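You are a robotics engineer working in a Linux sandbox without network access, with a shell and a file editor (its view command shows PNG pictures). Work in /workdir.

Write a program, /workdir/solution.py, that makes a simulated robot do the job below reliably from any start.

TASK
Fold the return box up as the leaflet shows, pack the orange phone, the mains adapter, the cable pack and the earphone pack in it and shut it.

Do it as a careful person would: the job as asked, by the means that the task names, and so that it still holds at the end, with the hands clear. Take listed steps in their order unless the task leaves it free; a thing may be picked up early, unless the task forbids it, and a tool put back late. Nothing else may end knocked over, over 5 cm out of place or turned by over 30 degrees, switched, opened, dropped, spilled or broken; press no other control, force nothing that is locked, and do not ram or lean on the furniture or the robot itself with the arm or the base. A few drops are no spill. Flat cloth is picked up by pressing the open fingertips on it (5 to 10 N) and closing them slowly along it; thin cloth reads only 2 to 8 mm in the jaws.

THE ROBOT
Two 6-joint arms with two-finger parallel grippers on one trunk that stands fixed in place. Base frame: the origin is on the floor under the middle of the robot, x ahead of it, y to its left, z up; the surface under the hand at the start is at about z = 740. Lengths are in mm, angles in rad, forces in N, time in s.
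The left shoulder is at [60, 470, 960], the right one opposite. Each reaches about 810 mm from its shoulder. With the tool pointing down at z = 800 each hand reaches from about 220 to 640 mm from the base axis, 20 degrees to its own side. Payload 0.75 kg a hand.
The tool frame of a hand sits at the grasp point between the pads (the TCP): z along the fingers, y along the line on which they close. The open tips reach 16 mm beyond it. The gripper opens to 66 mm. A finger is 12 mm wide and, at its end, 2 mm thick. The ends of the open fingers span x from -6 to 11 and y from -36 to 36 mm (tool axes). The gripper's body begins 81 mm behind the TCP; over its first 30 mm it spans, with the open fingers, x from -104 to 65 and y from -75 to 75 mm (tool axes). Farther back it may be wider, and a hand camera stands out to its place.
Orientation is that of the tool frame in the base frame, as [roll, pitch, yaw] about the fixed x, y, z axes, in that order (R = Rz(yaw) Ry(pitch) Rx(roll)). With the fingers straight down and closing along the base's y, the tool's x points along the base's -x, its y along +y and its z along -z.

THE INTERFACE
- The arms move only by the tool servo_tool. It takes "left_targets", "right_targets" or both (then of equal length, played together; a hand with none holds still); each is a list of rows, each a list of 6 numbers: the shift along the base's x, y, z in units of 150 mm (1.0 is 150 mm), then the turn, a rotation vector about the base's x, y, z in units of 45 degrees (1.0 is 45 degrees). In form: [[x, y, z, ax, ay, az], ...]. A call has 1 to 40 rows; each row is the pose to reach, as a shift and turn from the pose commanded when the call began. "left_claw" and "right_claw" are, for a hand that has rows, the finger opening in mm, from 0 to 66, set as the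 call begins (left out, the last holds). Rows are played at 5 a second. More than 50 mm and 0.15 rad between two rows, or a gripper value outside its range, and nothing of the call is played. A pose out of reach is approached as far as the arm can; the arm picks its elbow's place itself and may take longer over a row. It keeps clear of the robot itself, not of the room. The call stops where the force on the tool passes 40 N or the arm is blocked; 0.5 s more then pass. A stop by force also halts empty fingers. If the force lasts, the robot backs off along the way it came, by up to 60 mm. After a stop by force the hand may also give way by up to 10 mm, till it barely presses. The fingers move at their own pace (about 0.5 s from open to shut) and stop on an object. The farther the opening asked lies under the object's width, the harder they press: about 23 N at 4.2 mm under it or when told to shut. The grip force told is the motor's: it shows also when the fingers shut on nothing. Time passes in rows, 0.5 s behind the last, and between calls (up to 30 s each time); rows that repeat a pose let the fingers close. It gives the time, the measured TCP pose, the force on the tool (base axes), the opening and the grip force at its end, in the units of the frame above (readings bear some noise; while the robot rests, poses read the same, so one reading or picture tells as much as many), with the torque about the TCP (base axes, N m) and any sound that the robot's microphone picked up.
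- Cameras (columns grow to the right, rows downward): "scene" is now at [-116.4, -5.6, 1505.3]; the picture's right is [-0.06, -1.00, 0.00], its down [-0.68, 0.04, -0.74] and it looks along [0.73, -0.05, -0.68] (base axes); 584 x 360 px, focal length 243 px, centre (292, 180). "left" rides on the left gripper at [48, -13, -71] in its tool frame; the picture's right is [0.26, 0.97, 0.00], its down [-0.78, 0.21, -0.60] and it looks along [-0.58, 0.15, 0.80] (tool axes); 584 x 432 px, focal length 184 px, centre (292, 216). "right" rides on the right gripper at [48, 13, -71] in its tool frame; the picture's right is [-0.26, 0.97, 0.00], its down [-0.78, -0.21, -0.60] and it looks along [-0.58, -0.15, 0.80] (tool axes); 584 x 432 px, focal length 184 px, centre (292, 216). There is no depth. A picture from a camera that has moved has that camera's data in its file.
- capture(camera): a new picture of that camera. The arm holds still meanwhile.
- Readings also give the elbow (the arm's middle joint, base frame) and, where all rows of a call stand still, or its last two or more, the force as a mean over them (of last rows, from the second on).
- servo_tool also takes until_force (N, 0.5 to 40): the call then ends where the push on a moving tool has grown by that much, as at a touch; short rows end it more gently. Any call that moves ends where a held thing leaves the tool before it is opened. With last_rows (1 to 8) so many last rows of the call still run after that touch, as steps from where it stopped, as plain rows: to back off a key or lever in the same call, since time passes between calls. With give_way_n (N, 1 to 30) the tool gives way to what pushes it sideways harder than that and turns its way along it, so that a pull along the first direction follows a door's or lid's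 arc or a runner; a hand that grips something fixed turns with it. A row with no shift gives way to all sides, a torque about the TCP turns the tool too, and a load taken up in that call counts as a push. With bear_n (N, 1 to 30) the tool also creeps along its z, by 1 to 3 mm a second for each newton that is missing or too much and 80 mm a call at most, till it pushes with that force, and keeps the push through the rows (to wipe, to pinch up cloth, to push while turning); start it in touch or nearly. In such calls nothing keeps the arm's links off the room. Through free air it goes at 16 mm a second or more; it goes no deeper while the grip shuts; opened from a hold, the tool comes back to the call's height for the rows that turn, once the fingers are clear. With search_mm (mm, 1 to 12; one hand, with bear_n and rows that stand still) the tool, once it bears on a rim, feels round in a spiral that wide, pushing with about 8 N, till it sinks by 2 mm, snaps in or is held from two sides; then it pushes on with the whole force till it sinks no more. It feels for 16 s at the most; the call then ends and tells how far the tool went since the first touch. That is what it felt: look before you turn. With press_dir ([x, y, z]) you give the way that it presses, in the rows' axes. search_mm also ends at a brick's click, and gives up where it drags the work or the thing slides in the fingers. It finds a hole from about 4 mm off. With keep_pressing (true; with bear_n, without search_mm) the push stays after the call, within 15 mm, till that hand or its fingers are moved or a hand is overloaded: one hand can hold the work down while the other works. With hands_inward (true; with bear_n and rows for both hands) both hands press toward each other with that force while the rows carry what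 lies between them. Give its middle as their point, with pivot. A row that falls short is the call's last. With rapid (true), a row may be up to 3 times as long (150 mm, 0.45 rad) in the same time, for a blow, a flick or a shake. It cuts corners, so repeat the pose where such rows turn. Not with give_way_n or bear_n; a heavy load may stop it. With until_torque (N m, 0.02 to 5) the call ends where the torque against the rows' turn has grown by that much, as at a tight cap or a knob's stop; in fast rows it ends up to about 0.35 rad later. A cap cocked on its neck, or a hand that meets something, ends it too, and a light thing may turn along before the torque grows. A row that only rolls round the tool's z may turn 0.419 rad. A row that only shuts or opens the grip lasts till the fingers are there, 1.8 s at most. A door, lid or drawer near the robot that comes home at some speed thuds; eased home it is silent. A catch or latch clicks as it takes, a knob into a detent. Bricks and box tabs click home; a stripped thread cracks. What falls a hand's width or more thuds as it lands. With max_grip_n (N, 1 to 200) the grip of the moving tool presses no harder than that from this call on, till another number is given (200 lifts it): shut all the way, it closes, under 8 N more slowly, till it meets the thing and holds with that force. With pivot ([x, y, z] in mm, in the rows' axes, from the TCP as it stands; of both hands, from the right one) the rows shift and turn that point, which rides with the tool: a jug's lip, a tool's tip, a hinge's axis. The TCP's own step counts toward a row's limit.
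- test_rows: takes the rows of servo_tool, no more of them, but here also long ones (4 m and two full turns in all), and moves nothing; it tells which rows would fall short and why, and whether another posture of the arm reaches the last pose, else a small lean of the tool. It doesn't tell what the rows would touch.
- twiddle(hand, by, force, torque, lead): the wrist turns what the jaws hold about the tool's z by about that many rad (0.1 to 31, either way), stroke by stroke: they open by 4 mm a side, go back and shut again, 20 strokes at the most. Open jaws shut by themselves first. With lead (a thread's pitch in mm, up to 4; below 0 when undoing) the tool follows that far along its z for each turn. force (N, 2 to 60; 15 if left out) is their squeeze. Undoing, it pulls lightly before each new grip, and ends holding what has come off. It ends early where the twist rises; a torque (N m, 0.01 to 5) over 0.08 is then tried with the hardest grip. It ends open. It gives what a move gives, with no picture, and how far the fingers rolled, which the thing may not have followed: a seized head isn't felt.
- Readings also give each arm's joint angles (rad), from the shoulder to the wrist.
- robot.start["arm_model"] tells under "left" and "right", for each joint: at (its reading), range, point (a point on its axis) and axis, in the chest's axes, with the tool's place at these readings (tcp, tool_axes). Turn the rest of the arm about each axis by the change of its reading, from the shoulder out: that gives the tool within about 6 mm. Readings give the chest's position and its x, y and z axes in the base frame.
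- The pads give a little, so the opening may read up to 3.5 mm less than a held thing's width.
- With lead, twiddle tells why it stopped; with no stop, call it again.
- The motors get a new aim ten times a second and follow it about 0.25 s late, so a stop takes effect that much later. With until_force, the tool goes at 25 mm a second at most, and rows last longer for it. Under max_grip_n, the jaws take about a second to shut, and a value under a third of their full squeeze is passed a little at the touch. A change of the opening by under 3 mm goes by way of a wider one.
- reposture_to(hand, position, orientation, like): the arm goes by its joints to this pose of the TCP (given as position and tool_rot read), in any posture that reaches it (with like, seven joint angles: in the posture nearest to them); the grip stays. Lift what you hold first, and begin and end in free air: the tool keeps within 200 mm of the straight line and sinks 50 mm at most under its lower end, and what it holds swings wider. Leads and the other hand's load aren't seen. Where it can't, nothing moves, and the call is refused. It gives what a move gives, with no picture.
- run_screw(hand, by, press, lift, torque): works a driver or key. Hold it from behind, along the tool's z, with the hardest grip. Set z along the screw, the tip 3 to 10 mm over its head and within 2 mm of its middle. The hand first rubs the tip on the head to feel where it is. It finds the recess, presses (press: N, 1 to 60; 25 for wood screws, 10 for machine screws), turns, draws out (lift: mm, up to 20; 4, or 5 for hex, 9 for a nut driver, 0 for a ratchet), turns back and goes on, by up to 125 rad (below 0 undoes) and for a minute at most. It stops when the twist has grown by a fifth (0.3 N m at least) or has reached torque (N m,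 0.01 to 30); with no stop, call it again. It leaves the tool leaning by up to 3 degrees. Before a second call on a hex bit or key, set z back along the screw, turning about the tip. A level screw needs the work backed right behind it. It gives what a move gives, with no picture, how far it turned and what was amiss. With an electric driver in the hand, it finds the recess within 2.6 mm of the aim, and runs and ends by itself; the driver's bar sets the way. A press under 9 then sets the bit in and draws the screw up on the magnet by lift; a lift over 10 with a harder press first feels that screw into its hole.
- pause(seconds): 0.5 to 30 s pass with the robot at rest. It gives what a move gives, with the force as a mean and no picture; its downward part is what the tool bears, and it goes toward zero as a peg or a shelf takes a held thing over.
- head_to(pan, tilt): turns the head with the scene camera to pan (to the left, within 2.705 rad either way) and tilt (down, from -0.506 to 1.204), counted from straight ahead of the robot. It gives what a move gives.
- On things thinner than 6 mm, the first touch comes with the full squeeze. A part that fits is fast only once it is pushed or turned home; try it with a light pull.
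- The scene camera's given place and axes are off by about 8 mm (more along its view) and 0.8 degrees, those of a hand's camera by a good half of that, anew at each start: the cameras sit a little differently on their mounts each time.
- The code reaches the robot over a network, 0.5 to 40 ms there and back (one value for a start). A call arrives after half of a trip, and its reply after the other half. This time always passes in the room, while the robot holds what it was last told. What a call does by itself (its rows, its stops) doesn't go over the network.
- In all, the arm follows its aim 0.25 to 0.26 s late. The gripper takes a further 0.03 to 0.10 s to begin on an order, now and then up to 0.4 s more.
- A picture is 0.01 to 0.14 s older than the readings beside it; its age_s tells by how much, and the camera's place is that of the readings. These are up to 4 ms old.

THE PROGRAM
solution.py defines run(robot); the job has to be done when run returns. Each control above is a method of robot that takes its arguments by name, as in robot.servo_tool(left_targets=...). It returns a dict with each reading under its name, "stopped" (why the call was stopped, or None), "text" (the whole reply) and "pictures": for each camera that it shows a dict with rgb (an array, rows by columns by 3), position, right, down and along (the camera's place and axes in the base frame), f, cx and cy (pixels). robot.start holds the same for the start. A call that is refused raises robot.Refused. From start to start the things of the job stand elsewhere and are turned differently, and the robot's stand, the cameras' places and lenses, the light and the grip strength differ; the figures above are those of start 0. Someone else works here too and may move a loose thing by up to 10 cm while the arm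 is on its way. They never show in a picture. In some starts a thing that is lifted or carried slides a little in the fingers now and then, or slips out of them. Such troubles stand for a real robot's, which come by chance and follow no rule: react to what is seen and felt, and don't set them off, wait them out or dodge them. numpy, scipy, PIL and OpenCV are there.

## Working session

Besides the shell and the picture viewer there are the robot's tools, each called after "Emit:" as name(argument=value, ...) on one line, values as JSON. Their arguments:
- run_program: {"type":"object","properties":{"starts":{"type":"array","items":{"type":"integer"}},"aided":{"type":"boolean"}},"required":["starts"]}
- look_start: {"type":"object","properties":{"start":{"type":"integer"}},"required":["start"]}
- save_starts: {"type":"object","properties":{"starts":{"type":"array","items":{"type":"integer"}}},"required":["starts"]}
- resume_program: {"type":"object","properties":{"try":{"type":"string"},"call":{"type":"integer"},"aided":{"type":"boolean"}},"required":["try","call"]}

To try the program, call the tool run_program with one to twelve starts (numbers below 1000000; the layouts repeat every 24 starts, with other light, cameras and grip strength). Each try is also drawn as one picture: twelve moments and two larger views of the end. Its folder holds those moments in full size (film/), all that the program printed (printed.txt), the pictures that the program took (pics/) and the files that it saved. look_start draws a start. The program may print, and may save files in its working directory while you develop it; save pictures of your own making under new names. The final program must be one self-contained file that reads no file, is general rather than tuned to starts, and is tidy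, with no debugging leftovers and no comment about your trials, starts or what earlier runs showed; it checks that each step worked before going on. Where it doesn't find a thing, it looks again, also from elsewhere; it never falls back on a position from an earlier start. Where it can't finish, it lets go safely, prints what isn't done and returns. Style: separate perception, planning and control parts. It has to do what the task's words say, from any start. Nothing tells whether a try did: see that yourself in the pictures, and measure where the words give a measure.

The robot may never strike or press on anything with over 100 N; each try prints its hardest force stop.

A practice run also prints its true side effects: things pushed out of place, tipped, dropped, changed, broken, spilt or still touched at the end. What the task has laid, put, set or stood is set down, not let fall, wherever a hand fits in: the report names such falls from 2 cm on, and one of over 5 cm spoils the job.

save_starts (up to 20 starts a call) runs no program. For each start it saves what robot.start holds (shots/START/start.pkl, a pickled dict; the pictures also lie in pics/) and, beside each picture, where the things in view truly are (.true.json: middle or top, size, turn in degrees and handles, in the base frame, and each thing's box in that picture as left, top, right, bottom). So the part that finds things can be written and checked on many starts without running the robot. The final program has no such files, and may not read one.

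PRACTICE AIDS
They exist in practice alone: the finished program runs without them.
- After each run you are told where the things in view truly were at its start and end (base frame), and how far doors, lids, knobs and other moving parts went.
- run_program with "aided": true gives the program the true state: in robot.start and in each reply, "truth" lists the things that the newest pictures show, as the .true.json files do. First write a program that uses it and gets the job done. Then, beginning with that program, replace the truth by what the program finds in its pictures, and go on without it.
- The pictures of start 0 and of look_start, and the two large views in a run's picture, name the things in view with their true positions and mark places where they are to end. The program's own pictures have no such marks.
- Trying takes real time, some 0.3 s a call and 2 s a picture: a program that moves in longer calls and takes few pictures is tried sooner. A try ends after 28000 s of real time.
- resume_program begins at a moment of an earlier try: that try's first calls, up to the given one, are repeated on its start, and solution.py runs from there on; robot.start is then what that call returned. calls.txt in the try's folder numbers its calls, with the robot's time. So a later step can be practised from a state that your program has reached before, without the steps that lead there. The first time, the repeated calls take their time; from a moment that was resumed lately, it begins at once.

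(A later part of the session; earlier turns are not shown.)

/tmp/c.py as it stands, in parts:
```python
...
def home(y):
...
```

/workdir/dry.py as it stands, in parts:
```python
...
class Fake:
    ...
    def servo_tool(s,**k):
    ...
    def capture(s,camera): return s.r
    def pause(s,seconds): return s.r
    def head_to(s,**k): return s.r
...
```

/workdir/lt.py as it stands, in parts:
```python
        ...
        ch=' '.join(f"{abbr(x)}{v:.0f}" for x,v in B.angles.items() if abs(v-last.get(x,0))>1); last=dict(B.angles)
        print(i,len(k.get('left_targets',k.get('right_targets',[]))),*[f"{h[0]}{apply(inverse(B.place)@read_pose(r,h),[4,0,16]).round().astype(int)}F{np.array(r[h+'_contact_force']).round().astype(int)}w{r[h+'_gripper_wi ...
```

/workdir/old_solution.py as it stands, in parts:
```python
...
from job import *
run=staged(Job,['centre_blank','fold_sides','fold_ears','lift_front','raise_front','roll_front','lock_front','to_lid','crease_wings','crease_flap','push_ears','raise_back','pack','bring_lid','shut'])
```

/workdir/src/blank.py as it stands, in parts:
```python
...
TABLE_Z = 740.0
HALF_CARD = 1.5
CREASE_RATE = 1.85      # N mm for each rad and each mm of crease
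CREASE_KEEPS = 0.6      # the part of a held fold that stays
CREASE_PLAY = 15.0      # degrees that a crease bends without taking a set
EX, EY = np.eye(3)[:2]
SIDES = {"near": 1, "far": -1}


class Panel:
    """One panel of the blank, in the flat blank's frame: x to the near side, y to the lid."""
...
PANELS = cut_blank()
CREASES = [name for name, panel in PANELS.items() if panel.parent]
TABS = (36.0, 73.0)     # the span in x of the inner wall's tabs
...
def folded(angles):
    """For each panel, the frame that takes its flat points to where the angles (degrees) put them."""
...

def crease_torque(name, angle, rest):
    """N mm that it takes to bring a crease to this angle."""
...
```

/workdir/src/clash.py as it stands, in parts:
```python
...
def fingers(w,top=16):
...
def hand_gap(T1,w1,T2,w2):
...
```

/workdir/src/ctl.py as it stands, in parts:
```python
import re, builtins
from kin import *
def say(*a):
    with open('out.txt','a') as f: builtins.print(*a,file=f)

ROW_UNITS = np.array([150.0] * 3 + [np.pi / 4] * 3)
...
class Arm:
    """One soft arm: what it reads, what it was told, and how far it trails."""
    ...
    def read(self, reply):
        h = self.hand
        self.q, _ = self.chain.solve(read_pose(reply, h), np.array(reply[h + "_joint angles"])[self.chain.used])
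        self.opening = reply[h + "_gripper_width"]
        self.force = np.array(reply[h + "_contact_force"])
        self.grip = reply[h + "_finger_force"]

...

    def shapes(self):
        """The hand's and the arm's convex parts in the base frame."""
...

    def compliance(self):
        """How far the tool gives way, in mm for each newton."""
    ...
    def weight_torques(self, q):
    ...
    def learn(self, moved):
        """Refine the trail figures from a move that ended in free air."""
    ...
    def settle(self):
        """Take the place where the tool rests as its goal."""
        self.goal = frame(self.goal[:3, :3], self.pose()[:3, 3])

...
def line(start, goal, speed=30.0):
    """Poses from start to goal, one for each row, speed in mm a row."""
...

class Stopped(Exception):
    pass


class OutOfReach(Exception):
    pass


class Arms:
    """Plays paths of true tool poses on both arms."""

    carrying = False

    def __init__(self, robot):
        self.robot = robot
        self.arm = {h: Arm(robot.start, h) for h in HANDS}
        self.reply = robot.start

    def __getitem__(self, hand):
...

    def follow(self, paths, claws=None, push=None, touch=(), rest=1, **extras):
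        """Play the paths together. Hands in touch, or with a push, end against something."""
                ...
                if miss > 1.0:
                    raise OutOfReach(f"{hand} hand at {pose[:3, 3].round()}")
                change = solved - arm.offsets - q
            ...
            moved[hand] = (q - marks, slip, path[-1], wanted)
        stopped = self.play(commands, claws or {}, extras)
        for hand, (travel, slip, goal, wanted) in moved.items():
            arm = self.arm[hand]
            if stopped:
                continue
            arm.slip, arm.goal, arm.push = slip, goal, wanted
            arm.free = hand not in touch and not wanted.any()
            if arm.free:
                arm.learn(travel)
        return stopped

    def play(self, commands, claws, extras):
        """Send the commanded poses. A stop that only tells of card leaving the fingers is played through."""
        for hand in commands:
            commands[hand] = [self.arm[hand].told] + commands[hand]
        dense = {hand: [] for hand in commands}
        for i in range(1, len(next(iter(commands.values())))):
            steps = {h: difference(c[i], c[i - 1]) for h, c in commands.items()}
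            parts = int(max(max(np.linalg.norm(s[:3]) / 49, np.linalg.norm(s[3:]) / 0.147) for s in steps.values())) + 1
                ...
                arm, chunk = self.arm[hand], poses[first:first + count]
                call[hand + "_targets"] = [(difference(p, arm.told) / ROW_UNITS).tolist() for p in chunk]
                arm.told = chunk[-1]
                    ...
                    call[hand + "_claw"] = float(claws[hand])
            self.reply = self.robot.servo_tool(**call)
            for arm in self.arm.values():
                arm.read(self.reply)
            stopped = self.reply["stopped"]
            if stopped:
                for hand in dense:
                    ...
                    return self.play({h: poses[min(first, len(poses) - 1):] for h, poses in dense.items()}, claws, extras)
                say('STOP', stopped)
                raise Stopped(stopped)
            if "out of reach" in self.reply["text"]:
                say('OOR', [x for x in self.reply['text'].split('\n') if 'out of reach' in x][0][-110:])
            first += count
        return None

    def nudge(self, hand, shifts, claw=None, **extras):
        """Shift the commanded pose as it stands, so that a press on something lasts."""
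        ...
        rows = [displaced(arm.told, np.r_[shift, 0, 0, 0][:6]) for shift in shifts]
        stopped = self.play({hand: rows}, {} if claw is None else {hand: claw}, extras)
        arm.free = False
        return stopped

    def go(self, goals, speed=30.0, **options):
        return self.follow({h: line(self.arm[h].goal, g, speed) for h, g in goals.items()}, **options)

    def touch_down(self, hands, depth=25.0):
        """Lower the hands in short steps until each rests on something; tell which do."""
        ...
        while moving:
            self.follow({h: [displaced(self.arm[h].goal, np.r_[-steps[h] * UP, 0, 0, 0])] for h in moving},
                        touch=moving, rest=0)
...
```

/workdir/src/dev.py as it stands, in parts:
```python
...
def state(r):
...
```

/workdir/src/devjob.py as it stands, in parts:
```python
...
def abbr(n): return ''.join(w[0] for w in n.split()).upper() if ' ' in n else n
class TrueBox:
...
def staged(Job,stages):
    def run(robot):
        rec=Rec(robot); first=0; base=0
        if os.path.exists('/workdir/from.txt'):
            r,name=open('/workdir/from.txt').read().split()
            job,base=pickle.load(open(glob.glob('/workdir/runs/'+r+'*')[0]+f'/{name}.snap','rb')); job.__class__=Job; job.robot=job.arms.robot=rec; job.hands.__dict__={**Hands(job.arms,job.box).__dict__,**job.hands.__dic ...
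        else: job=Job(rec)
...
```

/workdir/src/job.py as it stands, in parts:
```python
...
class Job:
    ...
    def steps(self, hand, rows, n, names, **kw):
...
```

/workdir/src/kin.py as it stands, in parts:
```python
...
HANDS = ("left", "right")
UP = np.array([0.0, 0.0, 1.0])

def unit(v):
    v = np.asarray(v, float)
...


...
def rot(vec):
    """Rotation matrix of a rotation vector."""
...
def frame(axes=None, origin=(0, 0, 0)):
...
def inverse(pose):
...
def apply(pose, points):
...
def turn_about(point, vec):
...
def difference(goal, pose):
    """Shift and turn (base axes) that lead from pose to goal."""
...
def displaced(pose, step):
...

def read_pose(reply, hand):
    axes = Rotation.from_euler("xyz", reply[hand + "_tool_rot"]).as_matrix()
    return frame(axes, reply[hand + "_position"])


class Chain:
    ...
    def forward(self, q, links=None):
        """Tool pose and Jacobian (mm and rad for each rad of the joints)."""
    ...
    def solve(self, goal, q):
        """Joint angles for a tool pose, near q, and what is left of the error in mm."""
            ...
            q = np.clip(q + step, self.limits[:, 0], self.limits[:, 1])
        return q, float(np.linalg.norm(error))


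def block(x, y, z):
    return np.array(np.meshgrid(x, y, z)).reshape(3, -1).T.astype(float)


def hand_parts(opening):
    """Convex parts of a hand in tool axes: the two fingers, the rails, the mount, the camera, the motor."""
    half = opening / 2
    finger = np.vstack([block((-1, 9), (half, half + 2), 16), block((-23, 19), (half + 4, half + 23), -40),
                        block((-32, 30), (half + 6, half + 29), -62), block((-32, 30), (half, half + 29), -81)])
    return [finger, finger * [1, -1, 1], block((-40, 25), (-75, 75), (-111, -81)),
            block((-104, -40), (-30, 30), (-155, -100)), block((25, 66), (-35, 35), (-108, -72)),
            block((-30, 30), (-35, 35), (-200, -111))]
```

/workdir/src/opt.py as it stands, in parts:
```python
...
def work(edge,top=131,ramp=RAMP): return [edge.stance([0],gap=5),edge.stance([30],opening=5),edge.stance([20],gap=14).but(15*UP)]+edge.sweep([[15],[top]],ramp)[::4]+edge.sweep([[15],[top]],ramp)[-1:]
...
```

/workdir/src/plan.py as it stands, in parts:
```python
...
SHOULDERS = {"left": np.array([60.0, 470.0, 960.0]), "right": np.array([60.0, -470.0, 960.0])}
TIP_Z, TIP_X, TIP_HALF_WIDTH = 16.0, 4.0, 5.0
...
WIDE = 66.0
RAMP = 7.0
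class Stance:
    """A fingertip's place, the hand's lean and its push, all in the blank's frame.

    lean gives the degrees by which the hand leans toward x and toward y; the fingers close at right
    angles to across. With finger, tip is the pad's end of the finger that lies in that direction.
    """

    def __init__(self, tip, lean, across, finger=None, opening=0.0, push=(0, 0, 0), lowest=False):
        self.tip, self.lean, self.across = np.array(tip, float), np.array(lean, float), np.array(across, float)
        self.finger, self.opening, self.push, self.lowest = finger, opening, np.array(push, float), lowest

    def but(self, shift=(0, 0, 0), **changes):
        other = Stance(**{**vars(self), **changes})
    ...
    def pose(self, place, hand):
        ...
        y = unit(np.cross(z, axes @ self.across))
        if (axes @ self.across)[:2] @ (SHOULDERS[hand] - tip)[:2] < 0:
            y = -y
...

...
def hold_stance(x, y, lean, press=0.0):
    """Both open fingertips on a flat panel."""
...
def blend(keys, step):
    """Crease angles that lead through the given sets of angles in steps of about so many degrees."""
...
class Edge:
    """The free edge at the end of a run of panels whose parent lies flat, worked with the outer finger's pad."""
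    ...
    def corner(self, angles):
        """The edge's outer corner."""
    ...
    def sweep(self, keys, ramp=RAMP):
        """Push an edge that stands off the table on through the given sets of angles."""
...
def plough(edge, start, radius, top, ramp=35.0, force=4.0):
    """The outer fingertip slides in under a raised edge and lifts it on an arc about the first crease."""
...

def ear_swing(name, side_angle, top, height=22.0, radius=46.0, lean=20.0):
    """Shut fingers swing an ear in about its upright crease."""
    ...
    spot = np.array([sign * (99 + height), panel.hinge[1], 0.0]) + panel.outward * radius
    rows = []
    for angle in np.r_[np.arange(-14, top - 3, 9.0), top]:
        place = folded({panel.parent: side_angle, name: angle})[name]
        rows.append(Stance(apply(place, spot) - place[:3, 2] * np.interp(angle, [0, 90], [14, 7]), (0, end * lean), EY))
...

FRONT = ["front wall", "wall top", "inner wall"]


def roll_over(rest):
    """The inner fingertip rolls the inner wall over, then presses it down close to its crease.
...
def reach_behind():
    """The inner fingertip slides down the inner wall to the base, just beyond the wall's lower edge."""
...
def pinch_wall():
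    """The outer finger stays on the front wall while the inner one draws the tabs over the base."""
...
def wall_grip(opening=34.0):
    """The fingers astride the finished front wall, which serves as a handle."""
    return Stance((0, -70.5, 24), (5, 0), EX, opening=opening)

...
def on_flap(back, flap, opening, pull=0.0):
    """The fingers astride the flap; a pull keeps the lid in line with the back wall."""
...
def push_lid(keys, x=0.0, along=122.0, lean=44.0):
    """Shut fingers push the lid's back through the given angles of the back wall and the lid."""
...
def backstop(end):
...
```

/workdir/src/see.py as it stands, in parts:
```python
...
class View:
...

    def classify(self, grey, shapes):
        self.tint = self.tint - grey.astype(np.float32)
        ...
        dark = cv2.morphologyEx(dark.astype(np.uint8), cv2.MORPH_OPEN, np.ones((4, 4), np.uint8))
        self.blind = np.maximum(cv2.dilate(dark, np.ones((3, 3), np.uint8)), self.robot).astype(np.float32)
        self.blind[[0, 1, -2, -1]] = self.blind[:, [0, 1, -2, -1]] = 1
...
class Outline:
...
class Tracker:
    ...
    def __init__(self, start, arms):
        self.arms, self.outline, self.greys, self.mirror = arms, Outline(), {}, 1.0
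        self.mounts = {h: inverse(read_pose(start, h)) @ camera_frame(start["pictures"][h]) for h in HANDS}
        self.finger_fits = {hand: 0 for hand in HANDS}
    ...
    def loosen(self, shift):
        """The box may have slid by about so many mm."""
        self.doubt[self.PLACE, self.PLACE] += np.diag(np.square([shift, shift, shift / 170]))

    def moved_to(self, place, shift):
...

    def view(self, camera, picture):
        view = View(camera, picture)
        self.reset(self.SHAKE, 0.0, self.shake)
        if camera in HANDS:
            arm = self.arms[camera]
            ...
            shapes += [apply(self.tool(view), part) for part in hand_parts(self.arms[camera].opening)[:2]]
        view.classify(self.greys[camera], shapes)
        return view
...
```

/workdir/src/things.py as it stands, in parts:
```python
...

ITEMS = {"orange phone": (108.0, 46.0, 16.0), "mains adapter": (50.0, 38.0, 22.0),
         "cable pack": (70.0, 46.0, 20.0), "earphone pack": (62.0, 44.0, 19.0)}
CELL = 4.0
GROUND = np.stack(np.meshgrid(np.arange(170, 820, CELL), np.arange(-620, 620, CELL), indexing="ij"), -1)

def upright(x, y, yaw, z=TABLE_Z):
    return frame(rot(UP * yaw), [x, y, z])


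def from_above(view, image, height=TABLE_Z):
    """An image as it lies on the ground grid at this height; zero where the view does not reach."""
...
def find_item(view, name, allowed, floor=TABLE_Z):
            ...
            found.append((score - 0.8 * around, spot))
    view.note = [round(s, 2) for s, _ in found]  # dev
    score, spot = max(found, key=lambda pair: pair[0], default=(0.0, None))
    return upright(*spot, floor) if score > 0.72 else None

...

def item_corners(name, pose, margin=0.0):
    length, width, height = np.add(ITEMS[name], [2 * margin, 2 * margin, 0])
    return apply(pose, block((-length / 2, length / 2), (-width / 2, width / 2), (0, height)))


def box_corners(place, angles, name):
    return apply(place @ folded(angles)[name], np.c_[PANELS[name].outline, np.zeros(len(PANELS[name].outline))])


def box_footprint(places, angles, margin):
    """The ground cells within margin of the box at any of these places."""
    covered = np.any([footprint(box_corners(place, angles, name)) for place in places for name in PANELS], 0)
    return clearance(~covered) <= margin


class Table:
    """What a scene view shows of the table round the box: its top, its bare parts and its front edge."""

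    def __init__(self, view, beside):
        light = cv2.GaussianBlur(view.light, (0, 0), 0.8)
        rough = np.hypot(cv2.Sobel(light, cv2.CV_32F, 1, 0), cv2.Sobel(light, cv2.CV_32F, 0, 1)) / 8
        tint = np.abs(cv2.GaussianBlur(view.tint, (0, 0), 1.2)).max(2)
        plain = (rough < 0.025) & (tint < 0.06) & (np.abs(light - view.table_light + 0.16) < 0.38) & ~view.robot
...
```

```bash
cd /workdir && rm -rf src_old2 && cp -r src src_old2 && python - <<'E'
import re
def sub(path, pairs):
    s=open(path).read()
    for a,b in pairs:
        assert a in s,(path,a)
        s=s.replace(a,b)
    open(path,'w').write(s)
sub('src/kin.py',[('''def read_pose(''','''def raised(pose, height):
    return frame(pose[:3, :3], pose[:3, 3] + height * UP)


def upright(x, y, yaw, z):
    return frame(rot(UP * yaw), [x, y, z])


def heading(vector):
    return float(np.arctan2(vector[1], vector[0]))


def read_pose('''),
('''        return q, float(np.linalg.norm(error))
''','''        return q, float(np.linalg.norm(error))

    def spare_reach(self, pose):
        """By how many mm the arm is short of being stretched at this tool pose."""
        shoulder, elbow, wrist = self.points[[1, 2, 4]]
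        length = np.linalg.norm(elbow - shoulder) + np.linalg.norm(wrist - elbow)
        return length - np.linalg.norm(apply(pose @ inverse(self.tool), wrist) - shoulder)

    def wrist_bend(self, pose):
        """The angle between forearm and tool at this pose; near zero the wrist would spin."""
        shoulder, elbow, wrist = self.points[[1, 2, 4]]
        upper, fore = np.linalg.norm(elbow - shoulder), np.linalg.norm(wrist - elbow)
        span = apply(pose @ inverse(self.tool), wrist) - shoulder
        length = np.linalg.norm(span)
        dip = np.arccos(np.clip((fore ** 2 + length ** 2 - upper ** 2) / (2 * fore * length), -1, 1))
        forearm = rot(unit(np.cross(UP, span)) * dip) @ span / length
        return float(np.arccos(np.clip(forearm @ pose[:3, 2], -1, 1)))
''')])
sub('src/things.py',[('''def upright(x, y, yaw, z=TABLE_Z):
    return frame(rot(UP * yaw), [x, y, z])


''',''),("if score > 0.72 else None",'if score > (0.7 if view.camera in HANDS else 0.95) else None'),
('''ITEMS = {"orange phone": (108.0, 46.0, 16.0), "mains adapter": (50.0, 38.0, 22.0),
         "cable pack": (70.0, 46.0, 20.0), "earphone pack": (62.0, 44.0, 19.0)}
''',''),
('''def item_corners(name, pose, margin=0.0):
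    length, width, height = np.add(ITEMS[name], [2 * margin, 2 * margin, 0])
    return apply(pose, block((-length / 2, length / 2), (-width / 2, width / 2), (0, height)))


''',''),
('''def box_corners(place, angles, name):
    return apply(place @ folded(angles)[name], np.c_[PANELS[name].outline, np.zeros(len(PANELS[name].outline))])


''',''),
("    view.note = [round(s, 2) for s, _ in found]  # dev\n","    view.note = [round(float(s), 2) for s, _ in found]  # dev\n")])
sub('src/blank.py',[('''SIDES = {"near": 1, "far": -1}
''','''SIDES = {"near": 1, "far": -1}
ITEMS = {"orange phone": (108.0, 46.0, 16.0), "mains adapter": (50.0, 38.0, 22.0),
         "cable pack": (70.0, 46.0, 20.0), "earphone pack": (62.0, 44.0, 19.0)}
'''),('''def crease_torque(''','''def box_corners(place, angles, name):
    outline = PANELS[name].outline
    return apply(place @ folded(angles)[name], np.c_[outline, np.zeros(len(outline))])


def item_corners(name, pose, margin=0.0):
    """An item's frame lies under its middle, with x along its length."""
    length, width, height = np.add(ITEMS[name], [2 * margin, 2 * margin, 0])
    return apply(pose, block((-length / 2, length / 2), (-width / 2, width / 2), (0, height)))


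def rest_after(angle):
    """Where a crease comes to rest after it was held at this angle."""
    return CREASE_KEEPS * max(angle - CREASE_PLAY + 4, 0.0)


def crease_torque('''),("CREASE_KEEPS = 0.6  ","CREASE_KEEPS = 0.62 "),
('''CREASES = [''','''FRONT = ["front wall", "wall top", "inner wall"]
CREASES = [''')])
sub('src/ctl.py',[('''import re, builtins
from kin import *
def say(*a):
    with open('out.txt','a') as f: builtins.print(*a,file=f)
''','''import re
from kin import *
'''),
('''    def shapes(self):''','''    def recalibrate(self, offsets):
        """Take new joint errors without moving the arm."""
        q = self.chain.solve(self.goal, self.q + self.offsets)[0] - self.offsets
        self.offsets = offsets.copy()
        self.goal = self.chain.forward(q + offsets)[0]

    def shapes(self):'''),
('''class Stopped(Exception):
    pass


class OutOfReach(Exception):
    pass


''',''),
('''    carrying = False

''',''),
('''        self.reply = robot.start
''','''        self.carrying, self.heard = False, ""
'''),
('raise OutOfReach(f"{hand} hand at {pose[:3, 3].round()}")','raise Trouble(f"the {hand} hand cannot reach {pose[:3, 3].round()}")'),
('''        stopped = self.play(commands, claws or {}, extras)
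''','''        self.play(commands, claws or {}, extras)
'''),
('''            if stopped:
                continue
''',''),
('''                arm.learn(travel)
        return stopped
''','''                arm.learn(travel)

    def take(self, reply):
        for arm in self.arm.values():
            arm.read(reply)
        self.heard += str(reply.get("heard") or "")

    def wait(self, seconds):
        self.take(self.robot.pause(seconds=seconds))
'''),
('''            self.reply = self.robot.servo_tool(**call)
            for arm in self.arm.values():
                arm.read(self.reply)
            stopped = self.reply["stopped"]
''','''            reply = self.robot.servo_tool(**call)
            self.take(reply)
            stopped = reply["stopped"]
'''),
('''                say('STOP', stopped)
                raise Stopped(stopped)
            if "out of reach" in self.reply["text"]:
                say('OOR', [x for x in self.reply['text'].split('\\n') if 'out of reach' in x][0][-110:])
            first += count
        return None
''','''                raise Trouble(stopped)
            first += count
'''),
('''        stopped = self.play({hand: rows}, {} if claw is None else {hand: claw}, extras)
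        arm.free = False
        return stopped
''','''        self.play({hand: rows}, {} if claw is None else {hand: claw}, extras)
        arm.free = False
'''),
('        return self.follow({h: line(','        self.follow({h: line('),
("frame(self.goal[:3, :3], self.pose()[:3, 3])","frame(self.goal[:3, :3], self.pose()[:3, 3])"),
("[displaced(self.arm[h].goal, np.r_[-steps[h] * UP, 0, 0, 0])]","[raised(self.arm[h].goal, -steps[h])]"),
])
sub('src/kin.py',[('''def unit(v):''','''class Trouble(Exception):
    """A move or a look did not go as planned."""


def unit(v):''')])
sub('src/see.py',[('''    def view(self, camera, picture):
        view = View(camera, picture)
        self.reset(self.SHAKE, 0.0, self.shake)
''','''    def view(self, camera, picture, things=()):
        """Prepare a picture; things are bodies that may hide the box."""
        view = View(camera, picture)
        self.reset(self.SHAKE, 0.0, self.shake * (1 if camera not in HANDS or self.arms[camera].free else 2.5))
'''),
("view.classify(self.greys[camera], shapes)","view.classify(self.greys[camera], shapes, things)"),
("def classify(self, grey, shapes):","def classify(self, grey, shapes, things):"),
('''        self.blind = np.maximum(cv2.dilate(dark''','''        for thing in things:
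            self.fill(dark, thing)
        self.blind = np.maximum(cv2.dilate(dark'''),
('''        """The box may have slid by about so many mm."""
        self.doubt[self.PLACE, self.PLACE] += np.diag(np.square([shift, shift, shift / 170]))
''','''        """The box may have slid by about so many mm, and its creases and the joints' errors may have crept."""
        self.doubt[self.PLACE, self.PLACE] += np.diag(np.square([shift, shift, shift / 170]))
        self.doubt[:12, :12] += np.diag(np.tile([0.0004] * 3 + [0.0012] * 3, 2) ** 2)
        creeping = [angle > 3 and self.spread(name) < 3.5 for name, angle in self.angles.items()]
        self.doubt[self.ANGLES, self.ANGLES] += np.diag(np.radians(1.5) ** 2 * np.array(creeping))
''')])
sub('src/plan.py',[('''FRONT = ["front wall", "wall top", "inner wall"]


''',''),
('''    angles to across. With finger, tip is the pad's end of the finger that lies in that direction.
''','''    angles to across. With finger, tip is the pad's end of the finger that lies in that direction.
    The camera lies on the shoulder's side, or toward across if the stance is fixed.
'''),
('''opening=0.0, push=(0, 0, 0), lowest=False):''','''opening=0.0, push=(0, 0, 0), lowest=False, fixed=False):'''),
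('''np.array(push, float), lowest
''','''np.array(push, float), lowest
        self.fixed = fixed
'''),
("if (axes @ self.across)[:2] @ (SHOULDERS[hand] - tip)[:2] < 0:","if not self.fixed and (axes @ self.across)[:2] @ (SHOULDERS[hand] - tip)[:2] < 0:"),
("Stance((0, -70.5, 24), (5, 0), EX, opening=opening)","Stance((0, -70.5, 24), (5, 0), EX, opening=opening, fixed=True)"),
])
E
cat > src/eyes.py <<'E'
from things import *


class Eyes:
    """Takes the pictures, and keeps track of the box, the items and the table."""

    HEAD_POSES = ((0.0, 0.85), (0.25, 0.9), (-0.25, 0.9), (0.0, 0.7))

    def __init__(self, robot, arms):
        self.robot, self.arms = robot, arms
        self.box = Tracker(robot.start, arms)
        self.items, self.table, self.scene, self.head = {}, None, None, None

    def take(self, camera):
        picture = self.robot.capture(camera=camera)["pictures"][camera]
        return self.box.view(camera, picture, [item_corners(name, pose, 2.0) for name, pose in self.items.items()])

    def follow_box(self, view, shift):
        """Fit the box to a view. True if it fits, False if not, None if too little of it is in sight."""
        for slid in (shift, 12.0):
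            self.box.loosen(slid)
            seen = self.box.update(view)
            if seen is not False:
                break
        for hand in HANDS:
            self.arms[hand].recalibrate(self.box.state[self.box.JOINTS[hand]])
        return seen

    def look(self, camera, shift=3.0):
        return self.follow_box(self.take(camera), shift)

    def scenes(self):
        """Views of the whole table, each from another pose of the head."""
        for pan, tilt in self.HEAD_POSES:
            if self.head != (pan, tilt):
                self.robot.head_to(pan=pan, tilt=tilt)
                self.head = pan, tilt
            self.scene = self.take("scene")
            yield self.scene

    def find_blank(self):
        return any(self.box.find_blank(view) for view in self.scenes())

    def find_box(self, shift):
        """Find the box again after it was worked on or moved."""
        spots = [self.box.state[self.box.PLACE].copy()]
        return any(self.follow_box(view, shift) or self.box.find(view, spots, 140, 1.0) for view in self.scenes())

    def read_table(self):
        self.table = Table(self.scene, box_footprint([self.box.place], self.box.angles, 40.0))

    def floors(self):
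        """The heights at which an item may lie, each with its part of the ground grid."""
        base = footprint(box_corners(self.box.place, {}, "base"))
        return (TABLE_Z, self.table.top & ~base), (TABLE_Z + 2 * HALF_CARD, base)

    def search(self, view, name, within=True):
        others = [footprint(item_corners(other, pose)) for other, pose in self.items.items() if other != name]
        for floor, cells in self.floors():
            cells = cells & within & ~np.any(others, 0)
            pose = find_item(view, name, cells, floor) if cells.any() else None
            if pose is not None:
                self.items[name] = pose
                return True
        return False

    def find_items(self, names):
        """Find the items in the last scene view, or else in new ones; return those that stay unseen."""
        for name in names:
            self.items.pop(name, None)
        missing = [name for name in names if not self.search(self.scene, name)]
        for view in self.scenes() if missing else ():
            self.follow_box(view, 1.0)
            missing = [name for name in missing if not self.search(view, name)]
            if not missing:
                break
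        return missing

    def see_item(self, hand, name):
        """Refine an item's pose with a hand's camera, searching farther out if it has been moved."""
        view = self.take(hand)
        self.follow_box(view, 0.5)
        distance = np.linalg.norm(GROUND - self.items[name][:2, 3], axis=2)
        return self.search(view, name, distance < 35) or self.search(view, name, distance < 150)

    def see_held(self, hand, name, pose):
        """Where a level item that should be at pose truly lies in the hand; None if that cannot be seen."""
        self.items[name] = pose
        view = self.take(hand)
        self.follow_box(view, 1.5)
        return find_item(view, name, np.linalg.norm(GROUND - pose[:2, 3], axis=2) < 30, pose[2, 3])
E
cat > src/layout.py <<'E'
from plan import *
from things import *

PARKING = {hand: frame(np.diag([-1.0, 1, -1]), [334, side * 430, 986]) for hand, side in zip(HANDS, (1, -1))}
PARKING = {hand: frame(rot(UP * 0.0) @ pose[:3, :3], pose[:3, 3]) for hand, pose in PARKING.items()}
LID_SHIFT = 130.0
PACKING_TURN = 75.0
GRIP_HEIGHT, GRIP_LEAN = 5.0, 12.0
FOLDED = {**{name: 90.0 for name in CREASES}, "back wall": 0.0, "lid": 0.0, "flap": 0.0}

# For each item: its middle in the box (x toward the hand that packs it) and the grip's place along it.
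SLOTS = {"earphone pack": ((-38.0, 33.0), 16.0), "cable pack": ((35.0, 33.0), -20.0),
         "orange phone": ((-27.0, -23.0), 12.0), "mains adapter": ((57.0, -23.0), -4.0)}


def survey_poses(hand, centre):
    """Poses from which a hand's camera sees the flat blank from many sides."""
    side = frame(np.diag([-1.0, 1 if hand == "left" else -1, 1]),
                 [np.clip(centre[0], 370, 420), np.clip(centre[1], -40, 40), TABLE_Z])
    views = (((0, 120, 110), (0, 10), EY), ((110, 60, 90), (7, 25), EY), ((-100, 70, 100), (-7, 36), EY),
             ((70, 60, 100), (5, 30), EX), ((90, 110, 100), (25, 0), EX - 0.5 * EY))
    return [Stance(*view).pose(side, hand)[0] for view in views]


class Layout:
    """Where on the table the box lies for each part of the work."""

    def __init__(self, table, box, items):
        self.box, self.edge = box, table.edge
        known = np.any([box_footprint([box.place], {}, 16.0)]
                       + [footprint(item_corners(name, pose), 22.0) for name, pose in items.items()], 0)
        self.room = clearance(table.bare | known | (GROUND[..., 0] < 520))
        self.home = self.best(0.0, ["near side", "far side", "far wing"])
        self.lid = self.best(LID_SHIFT, ["near wing", "far wing"])
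        self.closing = self.spot(max(375.0, self.edge + 112), 0.0)
        self.packing = self.spot(max(375.0, self.edge + 100), 0.0, PACKING_TURN)

    def spot(self, x, y, turn=0.0):
        """A place for the box: y counts toward its front, and turn (degrees) swings the lid away from the robot."""
        sign = self.box.mirror
        return self.box.place_at([x, sign * y, sign * np.radians(turn - 90)])

    def best(self, y, names):
        """The near edge must lie well on the table or well over its rim, and the far ones clear of things."""
        def cost(x):
            corners = [box_corners(self.spot(x, y), {}, name) for name in names]
            inside = corners[0][:, 0].min() - self.edge
            cramped = max(0.0, 22 - at_cells(self.room, np.vstack(corners[1:])).min())
            return abs(x - 398) + 2 * cramped + 100 * (-12 < inside < 17) + 10 * max(0.0, 238 - corners[0][:, 0].min())
        return self.spot(min(np.arange(370.0, 440.0, 2.0), key=cost), y)

    def work_area(self):
        """The ground that the blank and the fingers will sweep."""
        way = box_footprint(slide_path(self.box.place, self.home, 25.0), {}, 8.0)
        return way | box_footprint([self.home], {}, 26.0) | box_footprint([self.lid], FOLDED, 36.0)


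def slide_path(start, goal, step):
    move = difference(goal, start)
    count = int((np.linalg.norm(move[:3]) + 200 * abs(move[5])) / step) + 1
    return [displaced(start, move * (k + 1) / count) for k in range(count)]


def nearer_hand(pose):
    return min(HANDS, key=lambda hand: np.linalg.norm(SHOULDERS[hand] - pose[:3, 3]))


def toward_shoulder(pose, hand):
    """The same item's frame, with its x on the shoulder's side."""
    return pose if pose[:2, 0] @ (SHOULDERS[hand] - pose[:3, 3])[:2] > 0 else pose @ upright(0, 0, np.pi, 0)


def reachable(chain, pose, spare=12.0):
    return all(chain.spare_reach(p) > spare and chain.wrist_bend(p) > 0.25 for p in (pose, raised(pose, 50)))


class Grip:
    """A way to take an item: the tool's pose, and the item's pose once the fingers have squared it."""

    def __init__(self, name, pose, hand, along, lean=(GRIP_LEAN, 0.0), twist=0.0, endwise=False):
        self.name, self.hand = name, hand
        self.width = ITEMS[name][0 if endwise else 1]
        quarter = upright(0, 0, np.pi / 2 * endwise, 0)
        held = toward_shoulder(pose @ quarter, hand) @ turn_about((along, 0, 0), UP * np.radians(twist))
        height = GRIP_HEIGHT + self.width / 2 * np.sin(np.radians(abs(lean[1]))) * 0.7
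        self.tool = Stance((along, 0, height), lean, EX, fixed=True).pose(held, hand)[0]
        self.item = held @ inverse(quarter)
        self.in_hand = inverse(self.tool) @ self.item

    def tool_for(self, pose):
        return pose @ inverse(self.in_hand)

    def fingertips(self, tool, opening):
        return apply(tool, block((-6, 14), (-opening / 2 - 6, opening / 2 + 6), TIP_Z))


def packing_grip(name, pose, hand, chain):
    """The grip with which the item can go into its slot; None if it lies too far out for that."""
    grip = Grip(name, pose, hand, SLOTS[name][1])
    return grip if reachable(chain, grip.tool) else None


def any_grip(name, pose, hand, chain):
    """The most upright grip that the arm reaches."""
    length = ITEMS[name][0]
    ways = [(lean + 1.5 * abs(twist) + 3 * abs(tilt) + along + 12 * endwise, along, (lean, tilt), twist, endwise)
            for lean in (8, 20, 32, 44) for tilt in (0, -9, 9) for twist in (0, -14, 14, -26, 26)
            for endwise in ((False, True) if length < 56 else (False,))
            for along in (0.0, ITEMS[name][endwise] / 2 - 12)]
    for spare in (12.0, 3.0):
        for _, *way in sorted(ways):
            grip = Grip(name, pose, hand, *way)
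            if reachable(chain, grip.tool, spare):
                return grip
    return None


def free_spot(grip, free, bare, chain):
    """The nearest pose for a held item that lies on free ground and from which it can be packed later."""
    room, finger_room = clearance(free), clearance(bare)
    length, width, _ = ITEMS[grip.name]
    outline = block(np.linspace(-length / 2, length / 2, 5), (-width / 2, width / 2), 0)
    cells = GROUND[room > width / 2][::2]
    spots = [(np.linalg.norm(cell - grip.item[:2, 3]) + 25 * abs(turn), *cell, turn)
             for cell in cells for turn in np.radians(np.arange(-90, 91, 22.5))]
    for margin in (14.0, 5.0):
        for _, x, y, turn in sorted(spots)[:12000]:
            pose = upright(x, y, heading(grip.item[:3, 0]) + turn, TABLE_Z)
            if at_cells(room, apply(pose, outline)).min() < margin:
                continue
            tool, outward = grip.tool_for(pose), (pose[:3, 3] - SHOULDERS[grip.hand]) * [1, 1, 0]
            later = Grip(grip.name, pose, grip.hand, SLOTS[grip.name][1])
            if (at_cells(finger_room, grip.fingertips(tool, grip.width + 8)).min() > 0 and tool[:3, 0] @ unit(outward) < 0.5
                    and reachable(chain, tool) and reachable(chain, later.tool, 25.0)):
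                return pose
    return None


def slot_pose(name, place, hand):
    """The item's pose in the box, with its x on the shoulder's side."""
    (x, y), _ = SLOTS[name]
    sign = np.sign(place[:2, 0] @ (SHOULDERS[hand] - place[:3, 3])[:2])
    middle = apply(place, [sign * x, y, HALF_CARD])
    return upright(*middle[:2], heading(sign * place[:3, 0]), middle[2])


def lies_inside(name, pose, place, slack=0.0):
    """Whether the item lies on the base and leaves room for the wings and the flap."""
    x, y, _ = apply(inverse(place), item_corners(name, pose)).T
    return np.abs(x).max() < 89 + slack and -57 - slack < y.min() and y.max() < 68 + slack
E
sed -i '/^PARKING = {hand: frame(rot/d' src/layout.py
python - <<'E'
import sys; sys.path.insert(0,'/workdir/src')
from layout import *
np.set_printoptions(precision=2,suppress=True)
for h in HANDS: print(Stance((-330,430,230),(0,0),EX).pose(frame(np.diag([-1.,1 if h=='left' else -1,1]),[0,0,740]),h)[0],PARKING[h])
E
```

```text
[[ -1.   0.  -0. 334.]
 [  0.   1.  -0. 430.]
 [  0.  -0.  -1. 986.]
 [  0.   0.   0.   1.]] [[ -1.   0.   0. 334.]
 [  0.   1.   0. 430.]
 [  0.   0.  -1. 986.]
 [  0.   0.   0.   1.]]
[[  -1.    0.   -0.  334.]
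 [   0.    1.   -0. -430.]
 [   0.   -0.   -1.  986.]
 [   0.    0.    0.    1.]] [[  -1.    0.    0.  334.]
 [   0.    1.    0. -430.]
 [   0.    0.   -1.  986.]
 [   0.    0.    0.    1.]]
```

```bash
cd /workdir && cat > src/hands.py <<'E'
from ctl import *
from layout import *


class Hands:
    """Plays stances, given in the box's frame, on the two arms."""

    def __init__(self, arms, eyes):
        self.arms, self.eyes, self.box = arms, eyes, eyes.box
        self.level = {hand: 0.0 for hand in HANDS}
        self.stance = {}
        self.holder, self.press = None, np.zeros(3)

    def pose(self, hand, stance, place=None):
        pose, self.arms[hand].contact = stance.pose(self.box.place if place is None else place, hand)
        return raised(pose, self.level[hand])

    def tip(self, hand):
        """Where the working fingertip is, in the box's frame."""
        arm = self.arms[hand]
        point = np.array([arm.contact[0], np.sign(arm.contact[1]) * arm.opening / 2, arm.contact[2]])
        return apply(inverse(self.box.place) @ arm.pose(), point) - self.level[hand] * UP

    def look(self, hand, shift=3.0):
        if self.eyes.look(hand, shift) is False:
            raise Trouble("the box is not where it was")

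    def nudge(self, hand, shifts, claw=None, **options):
        self.arms.nudge(hand, np.array(shifts, float) @ self.box.place[:3, :3].T, claw, **options)

    def set_fingers(self, hand, opening, rows=3, **options):
        self.nudge(hand, np.zeros((rows, 3)), opening, **options)
        self.stance[hand] = self.stance[hand].but(opening=opening)

    def play(self, stances, rest=1, touch=()):
        """One row for each stance. A hand that holds the blank leans against the other's push."""
        stances = dict(stances)
        if self.holder and self.holder not in stances:
            (rows,), hold = stances.values(), self.stance[self.holder]
            stances[self.holder] = [hold.but(push=self.press - 0.7 * s.push * [1, 1, 0]) for s in rows]
        count = max(len(row) for row in stances.values())
        cuts = [i for i in range(1, count) if any(row[i].opening != row[i - 1].opening for row in stances.values())]
        for first, end in zip([0] + cuts, cuts + [count]):
            part = {h: row[first:end] for h, row in stances.items()}
            paths = {h: [] if h == self.holder else [self.pose(h, s) for s in row] for h, row in part.items()}
            push = {h: [self.box.place[:3, :3] @ s.push for s in row] for h, row in part.items()}
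            claws = {h: row[0].opening for h, row in part.items() if row[0].opening != self.stance[h].opening}
            self.stance.update({h: row[-1] for h, row in part.items()})
            self.arms.follow(paths, claws, push, touch, rest if end == count else 0)

    def work(self, hand, stances, group=4):
        """Play stances in touch with the card, with a short halt after every few."""
        for first in range(0, len(stances), group):
            self.play({hand: stances[first:first + group]}, rest=0, touch=[hand])

    def guide(self, hand, stances, press=14.0, shove=10.0):
        """Play row by row, and lean against whatever keeps the fingertip off its path."""
        arm, axes, extra = self.arms[hand], self.box.place[:3, :3], np.zeros(3)
        for stance in stances:
            self.play({hand: [stance.but(push=stance.push + axes.T @ extra)]}, rest=0, touch=[hand])
            error = apply(arm.goal, arm.contact) - apply(arm.pose(), arm.contact)
            stiffness = np.linalg.inv(arm.compliance())
            if (extra + 0.6 * stiffness @ error)[2] < -press:
                error[2] = 0.0
            extra = np.clip(extra + 0.6 * stiffness @ error, [-shove, -shove, -press], [shove, shove, 4.0])

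    def go(self, stances, speed=30.0, **options):
        self.stance.update(stances)
        self.arms.go({h: self.pose(h, s) for h, s in stances.items()}, speed, **options)

    def ease(self):
        """The holding hand lets up by degrees, so that it does not drag the blank."""
        arm, self.holder = self.arms[self.holder], None
        arm.settle()
        self.arms.follow({arm.hand: []}, push={arm.hand: [arm.push * part for part in (0.8, 0.6, 0.45, 0.3, 0.15, 0)]},
                         touch=[arm.hand], rest=5)

    def rise(self, hands, height):
        """Raise the hands till their lowest fingertips are at least that far over the table."""
        if self.holder in hands:
            self.ease()
        lows = {h: apply(self.arms[h].goal, block(TIP_X, (-WIDE / 2, WIDE / 2), TIP_Z))[:, 2].min() for h in hands}
        goals = {h: raised(self.arms[h].goal, TABLE_Z + height - low) for h, low in lows.items() if low < TABLE_Z + height - 1}
        if goals:
            self.arms.go(goals, 20.0)

    def travel(self, stances, height=85.0, speed=12.0):
        """Up, across and down again to the stances, without their push."""
        self.rise(stances, height)
        overs = {h: self.pose(h, s.but(max(0.0, height - s.tip[2]) * UP)) for h, s in stances.items()}
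        self.arms.go(overs, claws={h: s.opening for h, s in stances.items()})
        self.stance.update(stances)
        if any(s.tip[2] < height for s in stances.values()):
            self.go(stances, speed)

    def approach(self, hand, stance, over, height=85.0):
        """Go to so many mm over a stance and look at the box from there."""
        self.travel({hand: stance.but(over * UP)}, height)
        self.look(hand)

    def land(self, stances, depth=16.0):
        """From just above, bring the fingertips down on what lies at the stances."""
        self.go({h: s.but(7 * UP) for h, s in stances.items()}, 6.0)
        for hand in self.arms.touch_down(list(stances), depth):
            error = self.arms[hand].pose()[2, 3] - self.pose(hand, stances[hand])[2, 3]
            if error + self.level[hand] > 9:
                raise Trouble("a finger came down on something")
            self.level[hand] = float(np.clip(self.level[hand] + error, -4, 4))

    def hold(self, hand, stance, press=23.0):
        """Press the blank down with one hand; the push stays till that hand is moved."""
        self.travel({hand: stance.but(22 * UP)})
        self.land({hand: stance})
        arm, push = self.arms[hand], 0.8 * press
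        for _ in range(4):
            self.arms.follow({hand: []}, push={hand: -push * UP}, rest=2)
            lack = press - arm.force[2]
            if abs(lack) < 2.5:
                break
            push = min(push + 1.2 * lack, 2 * press)
        self.holder, self.press, self.stance[hand] = hand, arm.push, stance
        self.box.loosen(4.0)

    def park(self):
        """Take both hands out of the scene camera's way."""
        if self.holder:
            self.rise([h for h in HANDS if h != self.holder], 100.0)
        self.rise(HANDS, 100.0)
        self.arms.go(PARKING, 45.0, claws={hand: WIDE for hand in HANDS}, max_grip_n=200)
        self.level = {hand: 0.0 for hand in HANDS}

    def withdraw(self):
        """After trouble: let go, draw both hands back along their fingers and park them."""
        self.holder, self.arms.carrying = None, False
        for _ in range(4):
            try:
                for arm in self.arms.arm.values():
                    arm.settle()
                    claws = {arm.hand: min(arm.opening + 10, WIDE)} if arm.grip > 3 and arm.opening > 1.5 else {}
                    self.arms.follow({arm.hand: []}, claws, touch=[arm.hand], rest=2, max_grip_n=200)
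                    if arm.goal[2, 3] < TABLE_Z + 150:
                        self.arms.go({arm.hand: arm.goal @ frame(None, (0, 0, -45))}, 10.0)
                return self.park()
            except Trouble as trouble:
                print("While drawing back:", trouble)
E
cat > src/folder.py <<'E'
from hands import *


class Folder:
    """Folds the blank and shuts the box. The front hand is the one on the side of the front wall."""

    def __init__(self, hands):
        self.hands, self.arms, self.box = hands, hands.arms, hands.box
        self.front, self.back = HANDS[::int(self.box.mirror)]
        self.tops, self.clicks = {}, 0

    def angles(self, names):
        return [self.box.angles[name] for name in names]

    def top_for(self, name, usual, want, most):
        """How far to bend a crease: the usual angle first, and then as much more as it fell short."""
        if name in self.tops and self.box.angles[name] > want / 2:
            usual = max(usual, min(self.tops[name] + (want - self.box.angles[name]) / CREASE_KEEPS, most))
        self.tops[name] = usual
        return usual

    def drag_blank(self, goal):
        """Both hands press on the flat blank and slide it."""
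        hands = self.hands
        holds = {self.front: hold_stance(0, -90, (0, -20), 8), self.back: hold_stance(0, 160, (0, 20), 8)}
        hands.travel({h: s.but(25 * UP) for h, s in holds.items()})
        hands.look(self.front)
        hands.land(holds)
        hands.play({h: [s.but(push=s.push / 2), s] for h, s in holds.items()})
        paths = {h: [hands.pose(h, s, place) for place in slide_path(self.box.place, goal, 6.0)] for h, s in holds.items()}
        push = {h: holds[h].push + 7 * unit(path[-1][:3, 3] - self.arms[h].goal[:3, 3]) * [1, 1, 0] for h, path in paths.items()}
        self.box.moved_to(goal, 10.0)
        self.arms.follow(paths, push=push)
        for hand in HANDS:
            self.arms[hand].settle()

    def prise(self, hand, edge, top, grip):
        """One finger comes down beside an edge; as the fingers close, its pad takes hold and lifts the edge."""
        hands, arm, flat = self.hands, self.arms[hand], np.zeros(len(top))
        hands.land({hand: edge.stance(flat, gap=5.0)}, depth=14.0)
        hands.nudge(hand, [-edge.outward * min(k, 8) for k in range(2, 18, 2)], 0, max_grip_n=grip)
        shift = (hands.tip(hand) - edge.corner(flat)) * [1, 1, 0]
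        rows = [s.but(shift) for s in edge.prise(flat, top, grip, arm.opening)]
        for name, angle in zip(edge.names, top):
            self.box.expect(name, 0.25 * angle, 5.5 if angle else 2.0)
        hands.stance[hand] = rows[0]
        hands.work(hand, rows)
        hands.nudge(hand, np.zeros((10, 3)))
        hands.set_fingers(hand, WIDE, 2, max_grip_n=200)
        hands.go({hand: edge.stance(np.array(top) * 0.6, gap=14.0).but(15 * UP)}, 10.0)

    def lift_edge(self, hand, edge, top, height, grip):
        """Prise at an edge till it stands this high off the table."""
        self.hands.approach(hand, edge.stance(np.zeros(len(top)), gap=14.0), 40.0)
        for _ in range(6):
            if edge.corner(self.angles(edge.names))[2] > height:
                return
            self.prise(hand, edge, top, grip)
            self.hands.look(hand)
        if edge.corner(self.angles(edge.names))[2] < height:
            raise Trouble(f"the {edge.names[-1]} does not lift")

    def fold_edge(self, hand, edge, top, ramp=RAMP):
        """Lift a panel by its free edge, and bend it far enough over for the crease to take a set."""
        hands, (name,) = self.hands, edge.names
        self.lift_edge(hand, edge, [34.0], 6.0, 10.0)
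        rest = self.box.angles[name]
        rows = edge.sweep([[rest], [top]], ramp)
        hands.travel({hand: edge.stance([rest], 10.0, 8.0)}, 20.0 if rest < 25 else 60.0, 6.0)
        self.box.expect(name, rest_after(top), 30.0)
        hands.play({hand: [rows[0].but(edge.outward * 3, push=-2 * UP)] + rows}, rest=3)
        self.arms.wait(4)
        back = int(0.5 * len(rows) * top / (top - rest)) + 2
        hands.play({hand: [s.but(push=(0, 0, 0), opening=rows[-1].opening) for s in rows[::-1][1:back]]}, touch=[hand])
        hands.rise([hand], 85.0)
        hands.look(hand)

    def fold_side(self, side):
        name = f"{side} side"
        if side == "near":
            self.hands.hold(self.back, hold_stance(-45, 22, (0, 38)))
            self.fold_edge(self.front, Edge([name], 8 * EY, (0, -25)), self.top_for(name, 138, 82, 160))
        else:
            self.hands.hold(self.front, hold_stance(40, 15, (0, -35)))
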